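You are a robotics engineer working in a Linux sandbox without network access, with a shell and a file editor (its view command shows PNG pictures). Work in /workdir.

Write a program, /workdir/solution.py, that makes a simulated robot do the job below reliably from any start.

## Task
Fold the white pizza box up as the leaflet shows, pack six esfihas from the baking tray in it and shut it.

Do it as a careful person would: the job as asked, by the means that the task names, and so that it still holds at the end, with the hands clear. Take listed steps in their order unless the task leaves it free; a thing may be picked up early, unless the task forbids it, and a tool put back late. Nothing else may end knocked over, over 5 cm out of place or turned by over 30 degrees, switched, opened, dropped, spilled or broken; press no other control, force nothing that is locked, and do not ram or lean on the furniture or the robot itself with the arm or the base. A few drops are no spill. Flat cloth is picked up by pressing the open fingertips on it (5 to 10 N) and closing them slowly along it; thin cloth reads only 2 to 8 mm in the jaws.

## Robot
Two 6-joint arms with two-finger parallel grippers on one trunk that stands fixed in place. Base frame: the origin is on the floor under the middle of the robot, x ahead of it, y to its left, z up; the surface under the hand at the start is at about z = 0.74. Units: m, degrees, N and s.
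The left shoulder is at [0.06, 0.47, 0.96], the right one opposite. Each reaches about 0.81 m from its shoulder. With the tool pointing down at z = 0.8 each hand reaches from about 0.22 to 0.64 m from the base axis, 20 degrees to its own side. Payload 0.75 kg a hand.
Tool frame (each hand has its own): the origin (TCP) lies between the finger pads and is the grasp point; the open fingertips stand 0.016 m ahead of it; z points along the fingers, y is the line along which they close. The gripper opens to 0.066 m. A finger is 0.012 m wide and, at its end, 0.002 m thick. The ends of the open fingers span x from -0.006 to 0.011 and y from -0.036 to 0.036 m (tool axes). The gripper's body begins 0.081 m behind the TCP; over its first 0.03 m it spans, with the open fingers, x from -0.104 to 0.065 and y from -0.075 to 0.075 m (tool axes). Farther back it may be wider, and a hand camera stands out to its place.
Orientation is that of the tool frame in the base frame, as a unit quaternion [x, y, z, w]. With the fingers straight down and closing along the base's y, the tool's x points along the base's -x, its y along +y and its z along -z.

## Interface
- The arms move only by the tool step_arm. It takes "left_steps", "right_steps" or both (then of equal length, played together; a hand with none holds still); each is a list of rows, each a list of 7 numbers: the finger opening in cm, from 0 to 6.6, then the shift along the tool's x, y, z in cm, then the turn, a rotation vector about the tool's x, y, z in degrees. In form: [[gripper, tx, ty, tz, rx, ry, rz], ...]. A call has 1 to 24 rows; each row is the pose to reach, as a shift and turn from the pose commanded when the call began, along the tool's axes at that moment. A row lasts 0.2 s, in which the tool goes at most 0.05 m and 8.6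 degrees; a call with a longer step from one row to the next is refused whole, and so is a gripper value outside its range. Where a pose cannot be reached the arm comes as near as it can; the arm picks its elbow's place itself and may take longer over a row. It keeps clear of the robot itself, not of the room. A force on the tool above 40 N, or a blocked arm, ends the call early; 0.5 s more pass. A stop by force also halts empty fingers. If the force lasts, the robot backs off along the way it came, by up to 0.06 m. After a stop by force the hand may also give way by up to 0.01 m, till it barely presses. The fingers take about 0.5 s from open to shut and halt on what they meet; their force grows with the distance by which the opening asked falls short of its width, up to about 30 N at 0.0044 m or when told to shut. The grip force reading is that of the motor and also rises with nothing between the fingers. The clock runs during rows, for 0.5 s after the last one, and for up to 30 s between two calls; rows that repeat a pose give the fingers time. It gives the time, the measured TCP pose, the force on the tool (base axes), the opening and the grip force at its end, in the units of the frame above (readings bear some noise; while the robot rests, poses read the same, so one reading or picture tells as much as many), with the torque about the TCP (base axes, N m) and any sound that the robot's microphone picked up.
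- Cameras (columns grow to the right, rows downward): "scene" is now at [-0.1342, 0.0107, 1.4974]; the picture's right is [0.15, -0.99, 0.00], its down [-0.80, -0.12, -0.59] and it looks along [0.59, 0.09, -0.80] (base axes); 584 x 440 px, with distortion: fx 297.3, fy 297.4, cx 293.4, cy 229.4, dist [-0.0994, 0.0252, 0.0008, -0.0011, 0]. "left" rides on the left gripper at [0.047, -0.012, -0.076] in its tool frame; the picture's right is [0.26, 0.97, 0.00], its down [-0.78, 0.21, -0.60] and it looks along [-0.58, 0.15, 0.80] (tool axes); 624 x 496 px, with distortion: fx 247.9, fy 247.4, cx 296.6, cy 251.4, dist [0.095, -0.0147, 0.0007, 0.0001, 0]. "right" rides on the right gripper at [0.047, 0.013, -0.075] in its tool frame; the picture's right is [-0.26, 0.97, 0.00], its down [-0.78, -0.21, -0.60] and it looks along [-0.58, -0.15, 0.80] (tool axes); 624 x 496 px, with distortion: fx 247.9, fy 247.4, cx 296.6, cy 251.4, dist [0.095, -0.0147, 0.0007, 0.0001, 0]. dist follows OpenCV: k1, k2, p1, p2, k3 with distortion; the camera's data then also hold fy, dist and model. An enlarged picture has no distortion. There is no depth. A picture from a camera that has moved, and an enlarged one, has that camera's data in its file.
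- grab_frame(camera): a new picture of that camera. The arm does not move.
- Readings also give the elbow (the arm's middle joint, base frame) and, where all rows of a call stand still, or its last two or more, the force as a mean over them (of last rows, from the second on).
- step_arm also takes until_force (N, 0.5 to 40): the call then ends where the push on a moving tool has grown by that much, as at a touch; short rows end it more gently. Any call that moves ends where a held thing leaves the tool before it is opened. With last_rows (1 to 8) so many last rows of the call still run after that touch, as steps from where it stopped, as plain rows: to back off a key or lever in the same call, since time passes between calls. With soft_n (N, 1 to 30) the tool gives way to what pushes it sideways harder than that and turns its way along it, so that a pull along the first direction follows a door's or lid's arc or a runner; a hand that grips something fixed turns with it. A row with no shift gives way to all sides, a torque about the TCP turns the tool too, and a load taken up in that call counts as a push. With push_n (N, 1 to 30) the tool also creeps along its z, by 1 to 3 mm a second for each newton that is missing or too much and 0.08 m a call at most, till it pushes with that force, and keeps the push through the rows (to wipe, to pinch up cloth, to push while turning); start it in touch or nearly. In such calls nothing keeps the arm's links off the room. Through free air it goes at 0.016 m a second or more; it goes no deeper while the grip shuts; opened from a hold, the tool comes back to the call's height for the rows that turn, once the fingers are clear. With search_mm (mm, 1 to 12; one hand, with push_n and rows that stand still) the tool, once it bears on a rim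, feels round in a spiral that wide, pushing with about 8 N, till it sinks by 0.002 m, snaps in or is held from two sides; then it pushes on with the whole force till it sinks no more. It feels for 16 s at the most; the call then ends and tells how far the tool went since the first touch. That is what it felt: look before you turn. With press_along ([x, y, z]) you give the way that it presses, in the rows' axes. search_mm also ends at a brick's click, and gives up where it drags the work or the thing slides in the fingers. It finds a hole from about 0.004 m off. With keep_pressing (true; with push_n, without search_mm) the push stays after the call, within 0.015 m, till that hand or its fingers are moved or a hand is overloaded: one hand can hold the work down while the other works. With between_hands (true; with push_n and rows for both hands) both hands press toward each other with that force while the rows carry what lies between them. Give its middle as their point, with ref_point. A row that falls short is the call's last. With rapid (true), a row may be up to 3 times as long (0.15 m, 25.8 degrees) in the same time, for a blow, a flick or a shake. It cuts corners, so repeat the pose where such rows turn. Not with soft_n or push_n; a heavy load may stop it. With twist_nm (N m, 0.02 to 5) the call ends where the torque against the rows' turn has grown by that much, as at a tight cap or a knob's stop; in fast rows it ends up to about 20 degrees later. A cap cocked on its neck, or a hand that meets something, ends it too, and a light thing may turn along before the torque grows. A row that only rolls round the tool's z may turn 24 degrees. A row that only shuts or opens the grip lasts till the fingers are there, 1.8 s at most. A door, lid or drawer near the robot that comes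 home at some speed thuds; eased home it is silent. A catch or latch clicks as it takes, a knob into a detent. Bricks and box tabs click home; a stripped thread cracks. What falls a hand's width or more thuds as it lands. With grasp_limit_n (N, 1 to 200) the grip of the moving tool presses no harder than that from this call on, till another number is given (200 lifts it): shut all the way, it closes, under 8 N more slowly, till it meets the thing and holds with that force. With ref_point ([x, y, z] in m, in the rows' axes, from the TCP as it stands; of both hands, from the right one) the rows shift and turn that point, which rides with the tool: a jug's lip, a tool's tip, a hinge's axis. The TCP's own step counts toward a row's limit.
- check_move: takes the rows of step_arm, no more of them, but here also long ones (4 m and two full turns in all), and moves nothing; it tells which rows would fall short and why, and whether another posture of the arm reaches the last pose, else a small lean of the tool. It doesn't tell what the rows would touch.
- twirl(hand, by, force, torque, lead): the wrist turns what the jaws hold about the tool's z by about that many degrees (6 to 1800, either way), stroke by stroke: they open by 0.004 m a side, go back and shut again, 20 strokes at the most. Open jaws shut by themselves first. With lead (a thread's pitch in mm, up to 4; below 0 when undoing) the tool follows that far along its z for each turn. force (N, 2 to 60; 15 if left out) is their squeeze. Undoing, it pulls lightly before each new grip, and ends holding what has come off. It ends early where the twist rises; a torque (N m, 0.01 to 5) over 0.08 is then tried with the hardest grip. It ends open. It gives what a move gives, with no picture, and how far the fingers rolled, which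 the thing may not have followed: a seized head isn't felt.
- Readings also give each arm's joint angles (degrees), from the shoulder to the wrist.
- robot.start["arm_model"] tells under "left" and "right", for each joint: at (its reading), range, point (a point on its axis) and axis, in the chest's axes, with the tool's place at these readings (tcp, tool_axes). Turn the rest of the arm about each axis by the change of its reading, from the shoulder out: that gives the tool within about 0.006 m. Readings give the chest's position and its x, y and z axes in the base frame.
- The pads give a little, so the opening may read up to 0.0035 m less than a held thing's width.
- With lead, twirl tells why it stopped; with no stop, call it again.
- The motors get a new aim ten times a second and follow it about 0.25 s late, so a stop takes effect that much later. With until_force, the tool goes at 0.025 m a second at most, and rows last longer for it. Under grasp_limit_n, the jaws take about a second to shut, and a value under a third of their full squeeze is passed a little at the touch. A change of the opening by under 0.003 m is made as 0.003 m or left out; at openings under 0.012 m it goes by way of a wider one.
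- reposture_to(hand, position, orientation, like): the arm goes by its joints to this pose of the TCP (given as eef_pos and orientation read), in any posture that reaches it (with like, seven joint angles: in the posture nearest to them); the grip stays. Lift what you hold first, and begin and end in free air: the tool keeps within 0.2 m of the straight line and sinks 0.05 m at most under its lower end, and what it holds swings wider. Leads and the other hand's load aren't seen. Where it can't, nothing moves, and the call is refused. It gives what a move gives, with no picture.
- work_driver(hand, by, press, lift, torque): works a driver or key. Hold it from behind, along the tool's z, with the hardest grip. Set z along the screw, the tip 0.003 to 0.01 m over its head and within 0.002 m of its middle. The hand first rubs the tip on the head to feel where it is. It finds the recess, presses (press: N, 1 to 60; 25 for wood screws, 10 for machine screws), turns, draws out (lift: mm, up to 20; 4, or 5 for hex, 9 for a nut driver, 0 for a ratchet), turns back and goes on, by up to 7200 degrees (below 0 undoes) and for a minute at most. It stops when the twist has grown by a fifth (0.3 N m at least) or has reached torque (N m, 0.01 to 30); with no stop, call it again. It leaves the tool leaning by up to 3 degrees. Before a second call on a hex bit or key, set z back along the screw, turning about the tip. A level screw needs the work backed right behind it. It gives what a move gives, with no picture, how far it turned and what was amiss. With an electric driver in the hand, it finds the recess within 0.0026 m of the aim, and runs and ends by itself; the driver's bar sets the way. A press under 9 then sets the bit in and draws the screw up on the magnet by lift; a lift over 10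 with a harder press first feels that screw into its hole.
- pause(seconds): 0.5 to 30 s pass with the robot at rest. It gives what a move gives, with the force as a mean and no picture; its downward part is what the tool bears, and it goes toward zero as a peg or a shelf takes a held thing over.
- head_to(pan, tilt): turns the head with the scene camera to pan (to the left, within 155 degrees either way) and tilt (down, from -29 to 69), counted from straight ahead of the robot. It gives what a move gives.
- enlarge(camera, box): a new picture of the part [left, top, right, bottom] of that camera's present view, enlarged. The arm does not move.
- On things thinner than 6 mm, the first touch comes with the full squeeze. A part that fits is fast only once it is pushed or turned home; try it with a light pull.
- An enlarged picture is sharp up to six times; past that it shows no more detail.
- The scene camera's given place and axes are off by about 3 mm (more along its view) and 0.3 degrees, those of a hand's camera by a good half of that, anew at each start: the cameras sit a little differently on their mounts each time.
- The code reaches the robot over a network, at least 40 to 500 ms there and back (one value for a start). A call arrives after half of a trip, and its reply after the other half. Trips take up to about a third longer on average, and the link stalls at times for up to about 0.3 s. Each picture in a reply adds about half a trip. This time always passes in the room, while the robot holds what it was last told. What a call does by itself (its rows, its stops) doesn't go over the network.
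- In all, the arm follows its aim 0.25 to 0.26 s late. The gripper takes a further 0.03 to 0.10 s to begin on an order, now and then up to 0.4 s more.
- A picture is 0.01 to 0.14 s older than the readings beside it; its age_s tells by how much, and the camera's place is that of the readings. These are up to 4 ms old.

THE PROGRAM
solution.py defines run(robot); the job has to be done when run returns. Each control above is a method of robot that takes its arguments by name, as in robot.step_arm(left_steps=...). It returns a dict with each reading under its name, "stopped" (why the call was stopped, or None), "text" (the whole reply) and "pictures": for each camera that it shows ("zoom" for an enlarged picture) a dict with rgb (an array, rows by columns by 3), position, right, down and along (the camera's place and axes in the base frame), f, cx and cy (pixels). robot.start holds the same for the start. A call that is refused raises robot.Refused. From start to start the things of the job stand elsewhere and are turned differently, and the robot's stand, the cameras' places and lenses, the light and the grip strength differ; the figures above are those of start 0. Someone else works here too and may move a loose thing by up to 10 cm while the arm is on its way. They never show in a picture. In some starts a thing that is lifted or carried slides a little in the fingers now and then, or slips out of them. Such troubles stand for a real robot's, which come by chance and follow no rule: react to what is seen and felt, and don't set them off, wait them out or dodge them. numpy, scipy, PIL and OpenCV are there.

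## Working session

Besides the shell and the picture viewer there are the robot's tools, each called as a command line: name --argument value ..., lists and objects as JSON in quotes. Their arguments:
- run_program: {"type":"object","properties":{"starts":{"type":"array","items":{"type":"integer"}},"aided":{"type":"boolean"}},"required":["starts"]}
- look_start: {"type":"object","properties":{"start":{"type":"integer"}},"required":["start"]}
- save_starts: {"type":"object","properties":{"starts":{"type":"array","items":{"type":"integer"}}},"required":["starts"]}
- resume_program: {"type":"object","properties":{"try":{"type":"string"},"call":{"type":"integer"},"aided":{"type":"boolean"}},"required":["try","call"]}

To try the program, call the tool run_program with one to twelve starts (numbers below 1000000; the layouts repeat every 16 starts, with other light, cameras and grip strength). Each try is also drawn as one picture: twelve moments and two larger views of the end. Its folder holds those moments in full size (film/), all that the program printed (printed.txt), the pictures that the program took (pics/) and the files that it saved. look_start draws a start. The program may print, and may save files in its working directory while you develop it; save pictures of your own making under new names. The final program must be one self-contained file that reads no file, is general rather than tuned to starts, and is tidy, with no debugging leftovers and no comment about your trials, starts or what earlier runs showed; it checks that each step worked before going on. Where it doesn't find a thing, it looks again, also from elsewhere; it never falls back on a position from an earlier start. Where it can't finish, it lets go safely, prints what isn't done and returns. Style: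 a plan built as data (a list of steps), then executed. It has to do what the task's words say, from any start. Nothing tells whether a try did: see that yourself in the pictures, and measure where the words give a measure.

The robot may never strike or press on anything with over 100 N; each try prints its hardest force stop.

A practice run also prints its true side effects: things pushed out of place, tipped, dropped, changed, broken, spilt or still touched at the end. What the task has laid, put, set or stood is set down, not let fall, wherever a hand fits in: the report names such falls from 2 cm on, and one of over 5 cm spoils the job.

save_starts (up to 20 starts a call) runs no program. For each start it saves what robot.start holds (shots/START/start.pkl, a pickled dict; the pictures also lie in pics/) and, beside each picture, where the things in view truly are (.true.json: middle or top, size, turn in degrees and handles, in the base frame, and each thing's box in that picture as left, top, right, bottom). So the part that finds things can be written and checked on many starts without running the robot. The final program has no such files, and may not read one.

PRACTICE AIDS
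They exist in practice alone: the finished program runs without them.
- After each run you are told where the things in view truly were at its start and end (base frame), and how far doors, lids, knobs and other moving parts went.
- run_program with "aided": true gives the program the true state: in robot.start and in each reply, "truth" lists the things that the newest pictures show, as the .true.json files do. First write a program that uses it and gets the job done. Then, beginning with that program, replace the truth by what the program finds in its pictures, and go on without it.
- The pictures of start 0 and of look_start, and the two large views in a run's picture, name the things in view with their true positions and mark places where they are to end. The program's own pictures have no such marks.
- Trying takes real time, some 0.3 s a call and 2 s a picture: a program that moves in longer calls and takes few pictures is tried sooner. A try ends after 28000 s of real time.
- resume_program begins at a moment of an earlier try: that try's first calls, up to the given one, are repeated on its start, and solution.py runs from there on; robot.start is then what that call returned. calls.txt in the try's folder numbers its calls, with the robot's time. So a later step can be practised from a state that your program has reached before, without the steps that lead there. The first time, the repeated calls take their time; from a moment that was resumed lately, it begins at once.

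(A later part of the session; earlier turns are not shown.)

```bash
cd /workdir; ls; ls dev; wc -l dev/*.py
```

```text
dev
pics
runs
shots
solution.py
start0
state
an2.py
an3.py
cal0.py
ctl.py
e1.py
e10.py
e11.py
e12.py
e13.py
e14.py
e15.py
e16.py
e17.py
e18.py
e19.py
e2.py
e20.py
e3.py
e4.py
e5.py
e6.py
e7.py
e8.py
e9.py
fit0.py
kin.py
last.sh
lib0.py
map1.py
mk.sh
mock.py
piv.py
tips.py
tips2.py
top.py
util.py
   24 dev/an2.py
   12 dev/an3.py
   19 dev/cal0.py
  138 dev/ctl.py
   19 dev/e1.py
   18 dev/e10.py
   20 dev/e11.py
   22 dev/e12.py
   28 dev/e13.py
    6 dev/e14.py
    8 dev/e15.py
    7 dev/e16.py
    5 dev/e17.py
    4 dev/e18.py
    5 dev/e19.py
   16 dev/e2.py
    3 dev/e20.py
   23 dev/e3.py
   24 dev/e4.py
   15 dev/e5.py
   21 dev/e6.py
   23 dev/e7.py
   27 dev/e8.py
   22 dev/e9.py
   51 dev/fit0.py
   24 dev/kin.py
   37 dev/lib0.py
   25 dev/map1.py
   40 dev/mock.py
  298 dev/piv.py
   16 dev/tips.py
   18 dev/tips2.py
   14 dev/top.py
   19 dev/util.py
 1051 total
```

```bash
cd /workdir/dev; cat lib0.py kin.py ctl.py; cat mk.sh last.sh
```

```text
import numpy as np, json, pickle, time
from scipy.spatial.transform import Rotation as Rot
def unit(v): v=np.asarray(v,float); return v/np.linalg.norm(v)
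def frame(z,y):
    z=unit(z); y=np.asarray(y,float); y=unit(y-z*(y@z)); return np.column_stack([np.cross(y,z),y,z])
def rot(axis,deg): return Rot.from_rotvec(unit(axis)*np.radians(deg)).as_matrix()
DOWN=frame([0,0,-1],[0,1,0])
class Bot:
    def __init__(s,robot):
        s.r=robot; s.last=robot.start; s.cmd={h:s.pose(h) for h in('left','right')}; s.grip={h:robot.start[h+'_gripper_width']*100 for h in s.cmd}; s.log=[]
    def pose(s,h): return np.array(s.last[h+'_eef_pos']),Rot.from_quat(s.last[h+'_orientation']).as_matrix()
    def goto(s,h,p,R,**k):
        s.last=s.r.reposture_to(hand=h,position=list(map(float,p)),orientation=list(map(float,Rot.from_matrix(R).as_quat())),**k); s.cmd[h]=(np.array(p,float),R)
    def path(s,h,way,grip=None,step=0.02,turn=6,hold=1,**k):
        if grip is not None: s.grip[h]=grip
        P=[];p0,R0=s.cmd[h]
        for p,R in way:
            p=np.array(p,float); w=Rot.from_matrix(R0.T@R).as_rotvec(); n=int(max(1,np.ceil(np.linalg.norm(p-p0)/step),np.ceil(np.degrees(np.linalg.norm(w))/turn)))
            P+=[(p0+(p-p0)*i/n,R0@Rot.from_rotvec(w*i/n).as_matrix()) for i in range(1,n+1)]; p0,R0=p,R
        P+=[P[-1]]*hold
        for i in range(0,len(P),24):
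            p0,R0=s.cmd[h]
            rows=[[float(np.clip(s.grip[h],0,6.6))]+list(map(float,R0.T@(p-p0)*100))+list(map(float,np.degrees(Rot.from_matrix(R0.T@R).as_rotvec()))) for p,R in P[i:i+24]]
            s.last=s.r.step_arm(**{h+'_steps':rows},**k); s.cmd[h]=P[i:i+24][-1]
            if s.last['stopped']: print('STOP',s.last['stopped']); s.cmd[h]=s.pose(h); break
        return s.last
    def move(s,h,p,R=None,**k): return s.path(h,[(p,s.cmd[h][1] if R is None else R)],**k)
    def scene(s):
        s.sc=s.r.grab_frame(camera='scene')['pictures']['scene']; return s.sc
    def zoom(s,X,w=50):
        p=s.sc; d=np.array(X)-p['position']; c=np.array([d@p['right'],d@p['down']])/(d@p['along'])*p['f']+[p['cx'],p['cy']]
        return s.r.enlarge(camera='scene',box=[int(max(0,c[0]-w)),int(max(0,c[1]-w*.75)),int(min(584,c[0]+w)),int(min(440,c[1]+w*.75))])['pictures']['zoom']
    def truth(s): return {t['name'].replace('white pizza box ','').replace('white pizza ',''):t for t in s.last.get('truth',[])}
    def angles(s): return {k:t['now'] for k,t in s.truth().items() if 'now' in t and abs(t['now'])>0.4}
    def show(s,h,tag=''):
        p,R=s.pose(h); pc,Rc=s.cmd[h]; b=s.truth().get('box',{})
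        print(tag,h,np.round(p*1000,1),'d',np.round((p-pc)*1000,1),np.round(np.degrees(Rot.from_matrix(R@Rc.T).as_rotvec()),1),'F',s.last[h+'_force'],'g',s.last[h+'_gripper_width'],s.angles(),b.get('centre'),b.get('yaw'),b.get('tilt'),s.last.get('sound',''))
SHOULDER={'left':np.array([0.06,0.47,0.96]),'right':np.array([0.06,-0.47,0.96])}
LIM=np.array([[-175,175],[-104,70],[2,178],[-175,175],[-105,126],[-175,175]],float)
SG={'left':np.array([-1,1,1,-1,1,-1.]),'right':np.ones(6)}
def Ry(a): c,s=np.cos(a),np.sin(a); return np.array([[c,0,s],[0,1,0],[-s,0,c]])
def Rz(a): c,s=np.cos(a),np.sin(a); return np.array([[c,-s,0],[s,c,0],[0,0,1]])
def fk(h,q,full=False):
    a=np.radians(np.asarray(q,float))*SG[h]; S=SHOULDER[h]
    R0=Rz(a[0]); R1=R0@Ry(a[1]); E=S+R1@[0.05955,0,0.3]; R2=R1@Ry(a[2]); W=E+R2@[0,0,0.3]; R3=R2@Rz(a[3]); R4=R3@Ry(a[4]); R=R4@Rz(a[5]); p=W+R@[0,0,0.1997]
    if full: return p,R,np.array([S,S,E,W,W,W]),np.array([R0[:,2],R1[:,1],R2[:,1],R3[:,2],R4[:,1],R[:,2]])*SG[h][:,None]
    return p,R
def ik(h,p,R,flip=False):
    w=p-R[:,2]*0.1997-SHOULDER[h]; a0=np.arctan2(w[1],w[0]); r=np.hypot(w[0],w[1]); d=np.hypot(r,w[2]); L=np.hypot(0.05955,0.3); off=np.arctan2(0.05955,0.3)
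    if d>L+0.3: return None
    t=np.arctan2(r,w[2]); up=t-np.arccos((L*L+d*d-0.09)/(2*L*d)); fore=t+np.arccos((0.09+d*d-L*L)/(0.6*d))
    M=(Rz(a0)@Ry(fore)).T@R; s=-1 if flip else 1
    a4=s*np.arccos(np.clip(M[2,2],-1,1)); a3=np.arctan2(s*M[1,2],s*M[0,2]); a5=np.arctan2(s*M[2,1],-s*M[2,0])
    return np.degrees([a0,up-off,fore-up+off,a3,a4,a5])*SG[h]
def jq(r,h): return np.delete(np.array(r[h+'_joint angles']),2)
def ikv(h,P,R,flip):
    w=P-R[...,2]*0.1997-SHOULDER[h]; a0=np.arctan2(w[...,1],w[...,0]); r=np.hypot(w[...,0],w[...,1]); d=np.hypot(r,w[...,2]); L=np.hypot(0.05955,0.3); off=np.arctan2(0.05955,0.3)
    t=np.arctan2(r,w[...,2]); up=t-np.arccos(np.clip((L*L+d*d-0.09)/(2*L*d),-1,1)); f=t+np.arccos(np.clip((0.09+d*d-L*L)/(0.6*d),-1,1))
    c,s_,cf,sf=np.cos(a0),np.sin(a0),np.cos(f),np.sin(f)
    M=np.stack([np.stack([c*cf,s_*cf,-sf],-1),np.stack([-s_,c,0*c],-1),np.stack([c*sf,s_*sf,cf],-1)],-2)@R; s=-1 if flip else 1
    return np.degrees(np.stack([a0,up-off,f-up+off,np.arctan2(s*M[...,1,2],s*M[...,0,2]),s*np.arccos(np.clip(M[...,2,2],-1,1)),np.arctan2(s*M[...,2,1],-s*M[...,2,0])],-1))*SG[h]
np.set_printoptions(suppress=True,linewidth=200)
TIP=np.array([0.003,0,0.0135])
HAND=np.array([[0,.075,-.081],[0,-.075,-.081],[0,.075,-.111],[0,-.075,-.111],[-.104,0,-.09],[.065,0,-.076],[.04,0,-.2],[-.04,0,-.2],[0,.04,-.2],[0,-.04,-.2]])
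KP=np.array([43,230,220,70,35,10.])
def lever(h,q):
    p,R,O,A=fk(h,q,True); E=O[2];W=O[3];S=O[0]
    pts=[(S+(E-S)*0.65,0.8,1),((E+W)/2,0.95,2),(W+R[:,2]*0.09,0.75,5)]
    return np.array([sum(m*9.81*np.cross(c-O[j],[0,0,-1])@A[j] for c,m,k in pts if j<=k) for j in range(6)])
def sagfr(h,q):
    g=lever(h,q)
    return g*[0,.155,.145,.5,.8,0],np.array([.33,.1,.43,.12,.13,.3])+np.abs(g)*[0,.08,0,0,.07,0]
def rv(R): return np.degrees(Rot.from_matrix(R).as_rotvec())
class Need(Exception): pass
class Arm:
    def __init__(s,bot,h,err):
        s.b=bot; s.h=h; s.flip=s.want=False; s.err=np.array(err,float); s.qc=s.q(); s.grip=bot.last[h+'_gripper_width']; s.dir=np.zeros(6); s.bias=np.zeros(6); s.goal=s.pose()
    def q(s):
        r=s.b.last; q0=jq(r,s.h); q=ik(s.h,np.array(r[s.h+'_eef_pos']),Rot.from_quat(r[s.h+'_orientation']).as_matrix(),q0[4]<0)
        return q if q is not None and np.abs(q-q0).max()<0.5 else q0
    def true(s,q):
        p,R=fk(s.h,q+s.err[:6]); return p+R@(s.err[6:9]/1000+TIP)+s.err[9:12]/1000,R
    def pose(s): return s.true(s.q())
    def raw(s,p,R,flip):
        q=ik(s.h,p-R@(s.err[6:9]/1000+TIP)-s.err[9:12]/1000,R,flip)
        return None if q is None else q-s.err[:6]
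    def solve(s,p,R):
        q=s.raw(p,R,s.flip)
        if q is None: raise ValueError('reach %s'%p)
        if (q<LIM[:,0]+1).any() or (q>LIM[:,1]-1).any() or q[2]<18: raise ValueError('limit %s %s'%(p,q))
        return q
    def margins(s,P,R,flip):
        q=ikv(s.h,P-R@(s.err[6:9]/1000+TIP)-s.err[9:12]/1000,R,flip)-s.err[:6]; q=np.unwrap(q,period=360,axis=-2)
        X=P[...,None,:]+np.einsum('...ij,kj->...ki',R,HAND-TIP); plat=np.maximum(X[...,0]-.19,X[...,2]-.855).min(-1)*1000
        m=np.minimum(q-LIM[:,0],LIM[:,1]-q).min(-1)
        return np.minimum.reduce([m,np.abs(q[...,4])-12,q[...,2]-25,63-q[...,1],plat]).min(-1)
    def margin(s,poses,flip): return s.margins(np.array([p for p,R in poses]),np.array([R for p,R in poses]),flip)
    def choose(s,make,opts=(1,-1),move=True):
        best=max((min(s.margin(make(o),f),15)-1*f,-i,f) for i,o in enumerate(opts) for f in(False,True)); print('choose %.0f %d %d'%best)
        if best[0]<2 and move:
            b=s.b; G=np.array(np.meshgrid(np.arange(.28,.455,.01),np.arange(.05,.46,.02),np.arange(-30,31,10.),indexing='ij')).reshape(3,-1).T; G=G[G[:,0]+np.maximum(-np.sin(np.radians(G[:,2]))*.3,np.sin(np.radians(G[:,2]))*.15)<.455]
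            y0=np.degrees(np.arctan2(b.B[1,0],b.B[0,0])); Q=Rot.from_euler('z',(G[:,2]-y0)[:,None],degrees=True).as_matrix(); C=np.c_[G[:,:2],0*G[:,0]+.74]; m=-99
            for o in opts:
                ps=make(o); P=C[:,None]+np.einsum('gij,nj->gni',Q,np.array([p for p,R in ps])-b.c); R=Q[:,None]@np.array([R for p,R in ps])
                for f in(False,True): m=np.maximum(m,s.margins(P,R,f))
            i=np.argmax(np.minimum(m,12)-np.linalg.norm(C-b.c,axis=1)*20-np.abs(G[:,2])*.05); print('choose station',G[i].round(2),m[i].round()); raise Need(G[i])
        s.want=best[2]; return opts[-best[1]]
    def go(s,p,R,g=None):
        """free move to a pose above the work"""
        p0,R0=s.goal; r=rv(R0.T@R); way=[(p0+(p-p0)*t,R0@Rot.from_rotvec(np.radians(r)*t).as_matrix()) for t in np.linspace(0,1,9)]
        if s.want==s.flip and np.linalg.norm(r)<60 and s.margin(way,s.flip)>-5: s.path([(p,R,s.grip if g is None else g)],step=0.04,turn=8)
        else: s.jump(p,R,s.want)
    def jump(s,p,R,flip=False):
        s.flip=s.want=flip; p=np.array(p,float); q=s.solve(p,R); q=q-sagfr(s.h,q)[0]; pc,Rc=fk(s.h,q)
        s.b.last=s.b.r.reposture_to(hand=s.h,position=pc.tolist(),orientation=Rot.from_matrix(Rc).as_quat().tolist(),like=np.insert(q,2,0).tolist()); s.qc=q; s.goal=(p,R)
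    def send(s,Q,G,**k):
        rows=[];q0=s.qc;g0=s.grip
        for q,g in zip(Q,G):
            (p0,R0),(p1,R1)=fk(s.h,q0),fk(s.h,q); m=3 if k.get('rapid') else 1; n=int(max(1,np.ceil(np.linalg.norm(p1-p0)/0.047/m),np.ceil(np.linalg.norm(rv(R0.T@R1))/8.2/m)))
            rows+=[(q0+(q-q0)*i/n,g0+(g-g0)*i/n) for i in range(1,n+1)]; q0,g0=q,g
        g0=s.grip; at=None; up=0
        for i,(q,g) in enumerate(rows):
            if abs(g-g0)>=0.00305: up=np.sign(g-g0); g0=g; at=i
            rows[i]=(q,g0)
        if at is not None and (G[-1]-g0)*up>0: rows[at:]=[(q,G[-1]) for q,g in rows[at:]]
        for i in range(0,len(rows),24):
            p0,R0=fk(s.h,s.qc); out=[]
            for q,g in rows[i:i+24]:
                p,R=fk(s.h,q); out.append([float(np.clip(g*100,0,6.6))]+(R0.T@(p-p0)*100).tolist()+rv(R0.T@R).tolist())
            s.b.last=s.b.r.step_arm(**{s.h+'_steps':out},**k); s.qc,s.grip=q,g
            s.b.log.append((s.h,s.qc,s.q(),s.b.last[s.h+'_force'],s.b.last[s.h+'_moment']))
            ex=[l for l in s.b.last['text'].split('\n') if not l.startswith(('clock','left_','right_','chest','head','stops so far','left joints allow','right joints allow'))]
            if ex: print(str(ex)[:150])
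            if s.b.last['stopped'] and 'left the tool' in s.b.last['stopped']: s.qc=s.q(); return s.send([q for q,g in rows[i:][-1:]],[rows[-1][1]])
            if s.b.last['stopped']: s.show('STOP'); s.b.look(*s.b.loc(s.pose()[0]),60); raise SystemExit
    def path(s,way,force=(0,0,0),step=0.012,turn=5,start=None,lead=True,**k):
        """way: (p,R[,grip]) waypoints of the fingertips' middle."""
        p0,R0=start or s.goal; g0=s.grip; D=[];G=[]
        for w in way:
            p,R=np.array(w[0],float),w[1]; g=w[2] if len(w)>2 else g0; r=rv(R0.T@R); n=int(max(1,np.ceil(np.linalg.norm(p-p0)/step),np.ceil(np.linalg.norm(r)/turn)))
            for i in range(1,n+1): D.append(s.solve(p0+(p-p0)*i/n,R0@Rot.from_rotvec(np.radians(r)*i/n).as_matrix())); G.append(g0+(g-g0)*i/n)
            p0,R0,g0=p,R,g
        s.goal=(p0,R0); Q=[]; prev=s.q(); first=lead
        for q in D:
            sag,f=sagfr(s.h,q); p,R,O,A=fk(s.h,q,True); push=np.degrees(np.cross(p+R@TIP-O,force)*A).sum(1)/KP
            d=np.clip((q-prev)/0.08,-1,1); s.dir=np.clip(s.dir+2*d,-1,1)
            if first: Q.append(prev-sag+0.8*f*s.dir+push); G.insert(0,s.grip); first=False
            Q.append(q-sag+f*s.dir+push); prev=q
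        s.send(Q,G,**k)
    def move(s,p,R=None,grip=None,**k): s.path([(p,s.goal[1] if R is None else R,s.grip if grip is None else grip)],**k)
    def settle(s,tol=0.001,n=3):
        for i in range(n):
            p,R=s.pose()
            if np.linalg.norm(p-s.goal[0])<tol: break
            q=s.solve(*s.goal); e=q-s.q(); sag,f=sagfr(s.h,q); d=np.sign(e)*(np.abs(e)>0.05)
            qc=np.where(d==0,s.qc,np.where(d*s.dir>0.9,s.qc+e,q-sag+f*d)); s.dir=np.where(d==0,s.dir,d); s.send([qc],[s.grip])
    def touch(s,p,F=3,over=0.004):
        s.move(np.array(p)+[0,0,0.008]); s.settle(); s.move(np.array(p)-[0,0,over],force=(0,0,-F),step=0.004); dz=s.pose()[0][2]-p[2]; s.goal=(np.array(p)+[0,0,dz-0.001],s.goal[1]); return dz
    def check(s,p,R):
        p0,R0=fk(s.h,s.qc); p,R=fk(s.h,s.solve(np.array(p,float),R))
        return s.b.r.check_move(**{s.h+'_steps':[[s.grip*100]+(R0.T@(p-p0)*100).tolist()+rv(R0.T@R).tolist()]})['text']
    def fingers(s,g): s.send([s.qc],[g])
    def show(s,tag=''):
        p,R=s.pose(); b=s.b.truth().get('box',{}); L=s.b.last
        f=lambda v,n=0:' '.join('%.*f'%(n,x) for x in v); ab=lambda k:''.join(w[0] for w in k.split())
        print(tag,s.h[0],'@',f(s.b.loc(p)),'e',f((p-s.goal[0])*1000),'/',f(rv(R@s.goal[1].T)),'F',f(L[s.h+'_force']),'M',f(L[s.h+'_moment'],2),'g %.1f %.1fN'%(L[s.h+'_gripper_width']*1000,L[s.h+'_gripper_force']),' '.join('%s=%.0f'%(ab(k),v) for k,v in s.b.angles().items() if abs(v)>1.5),'box',f(np.array(b.get('centre',[0]))*1000),b.get('yaw'),b.get('tilt') or '',L.get('sound') or '')
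def aim(az,tilt,roll=0): return rot([0,0,1],az)@rot([0,1,0],-tilt)@rot([0,0,1],roll)@DOWN
ERR6={'left':[0.6,0.5,0.1,-2.3,1.,4.4,-2.,-1.5,0.1,4.7,-1.9,-1.1],'right':[0.5,0.2,0.,-1.5,1.5,-2.1,-4.,0.3,0.8,7.,3.4,-1.4]}
ERR6['left'][6:9]=[-0.4,-0.4,-0.7]; ERR6['right'][6:9]=[-0.2,1.1,1.0]
class Cell(Bot):
    def __init__(s,robot,state=None):
        Bot.__init__(s,robot); s.L=Arm(s,'left',ERR6['left']); s.R=Arm(s,'right',ERR6['right']); s.sync(); s.sc=None
    def sync(s):
        T=s.truth().get('box')
        if T is None: print('no box'); return
        s.c=np.array(T['centre'][:2]+[0.74]); s.B=rot([0,0,1],T['yaw'])
    def W(s,u,v,z): return s.c+s.B@np.array([u,v,z])/1000
    def loc(s,p): return s.B.T@(p-s.c)*1000
    def look(s,u,v,z,w=40):
        if s.sc is None: s.scene()
        return s.zoom(s.W(u,v,z),w)
    def cam(s,h): return s.r.grab_frame(camera=h)['pictures'][h]
    def done(s): pickle.dump(s.log,open('log.pkl','wb'))
    def mark(s,name):
        if s.last['clock']<5 or s.last.get('mock'): return
        st={h:{k:v for k,v in a.__dict__.items() if k!='b'} for h,a in(('L',s.L),('R',s.R))}; st.update(name=name,c=s.c,B=s.B)
        pickle.dump(st,open('/workdir/state/%.2f_%.4f.pkl'%(s.last['clock'],s.last['left_eef_pos'][0]),'wb')); print('MARK',name,'clock',s.last['clock'])
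    def resume(s):
        if s.last['clock']==0: return None
        import glob; f=min(glob.glob('/workdir/state/*.pkl'),key=lambda f:np.abs(np.array(f[15:-4].split('_'),float)-[s.last['clock'],s.last['left_eef_pos'][0]])@[1,300]); st=pickle.load(open(f,'rb')); s.L.__dict__.update(st['L']); s.R.__dict__.update(st['R']); s.c=st['c']; s.B=st['B']; return st['name']
def play(robot,steps):
    b=Cell(robot); at=b.resume(); names=[f.__name__ for f in steps]
    for f in steps[0 if at is None else names.index(at)+1:]:
        f(b); b.mark(f.__name__)
def do(b,f,*a,**k):
    for i in range(3):
        try: return f(b,*a,**k)
        except Need as e: shift(b,*e.args[0])
    raise ValueError('no station')
#!/bin/bash
cd /workdir/dev; cat lib0.py kin.py ctl.py piv.py $1 > ../solution.py; python mock.py ${2:-6} $3
#!/bin/bash
# usage: last.sh [n pics]  -> montage of last run's pictures in /tmp/a.png
d=$(ls -d /workdir/runs/* | tail -1)
python3 - $d "$@" <<'P'
import sys,glob
from PIL import Image,ImageDraw
d=sys.argv[1]; f=[x for x in sorted(glob.glob(d+'/pics/*.png')) if '/000_' not in x and 'scene' not in x]
a=sys.argv[2:]
if a and ':' in a[0]: f=eval('f[%s]'%a[0])
elif a: f=[x for x in f if any(x.split('/')[-1].startswith(k.zfill(3)+'_') for k in a)]
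n=len(f); c=1 if n==1 else 2 if n in(2,4) else 3 if n<=9 else 4; w=520 if c==3 else 600 if c<3 else 420; h=int(w*0.78)
W=Image.new('RGB',(w*c,h*((n+c-1)//c)))
for i,x in enumerate(f):
    im=Image.open(x).convert('RGB').resize((w,h),Image.LANCZOS).point(lambda v:255*(v/255)**0.8); ImageDraw.Draw(im).text((4,4),x.split('/')[-1][:-4],fill=(255,255,0)); W.paste(im,((i%c)*w,(i//c)*h))
W.save('/tmp/a.png')
P
```

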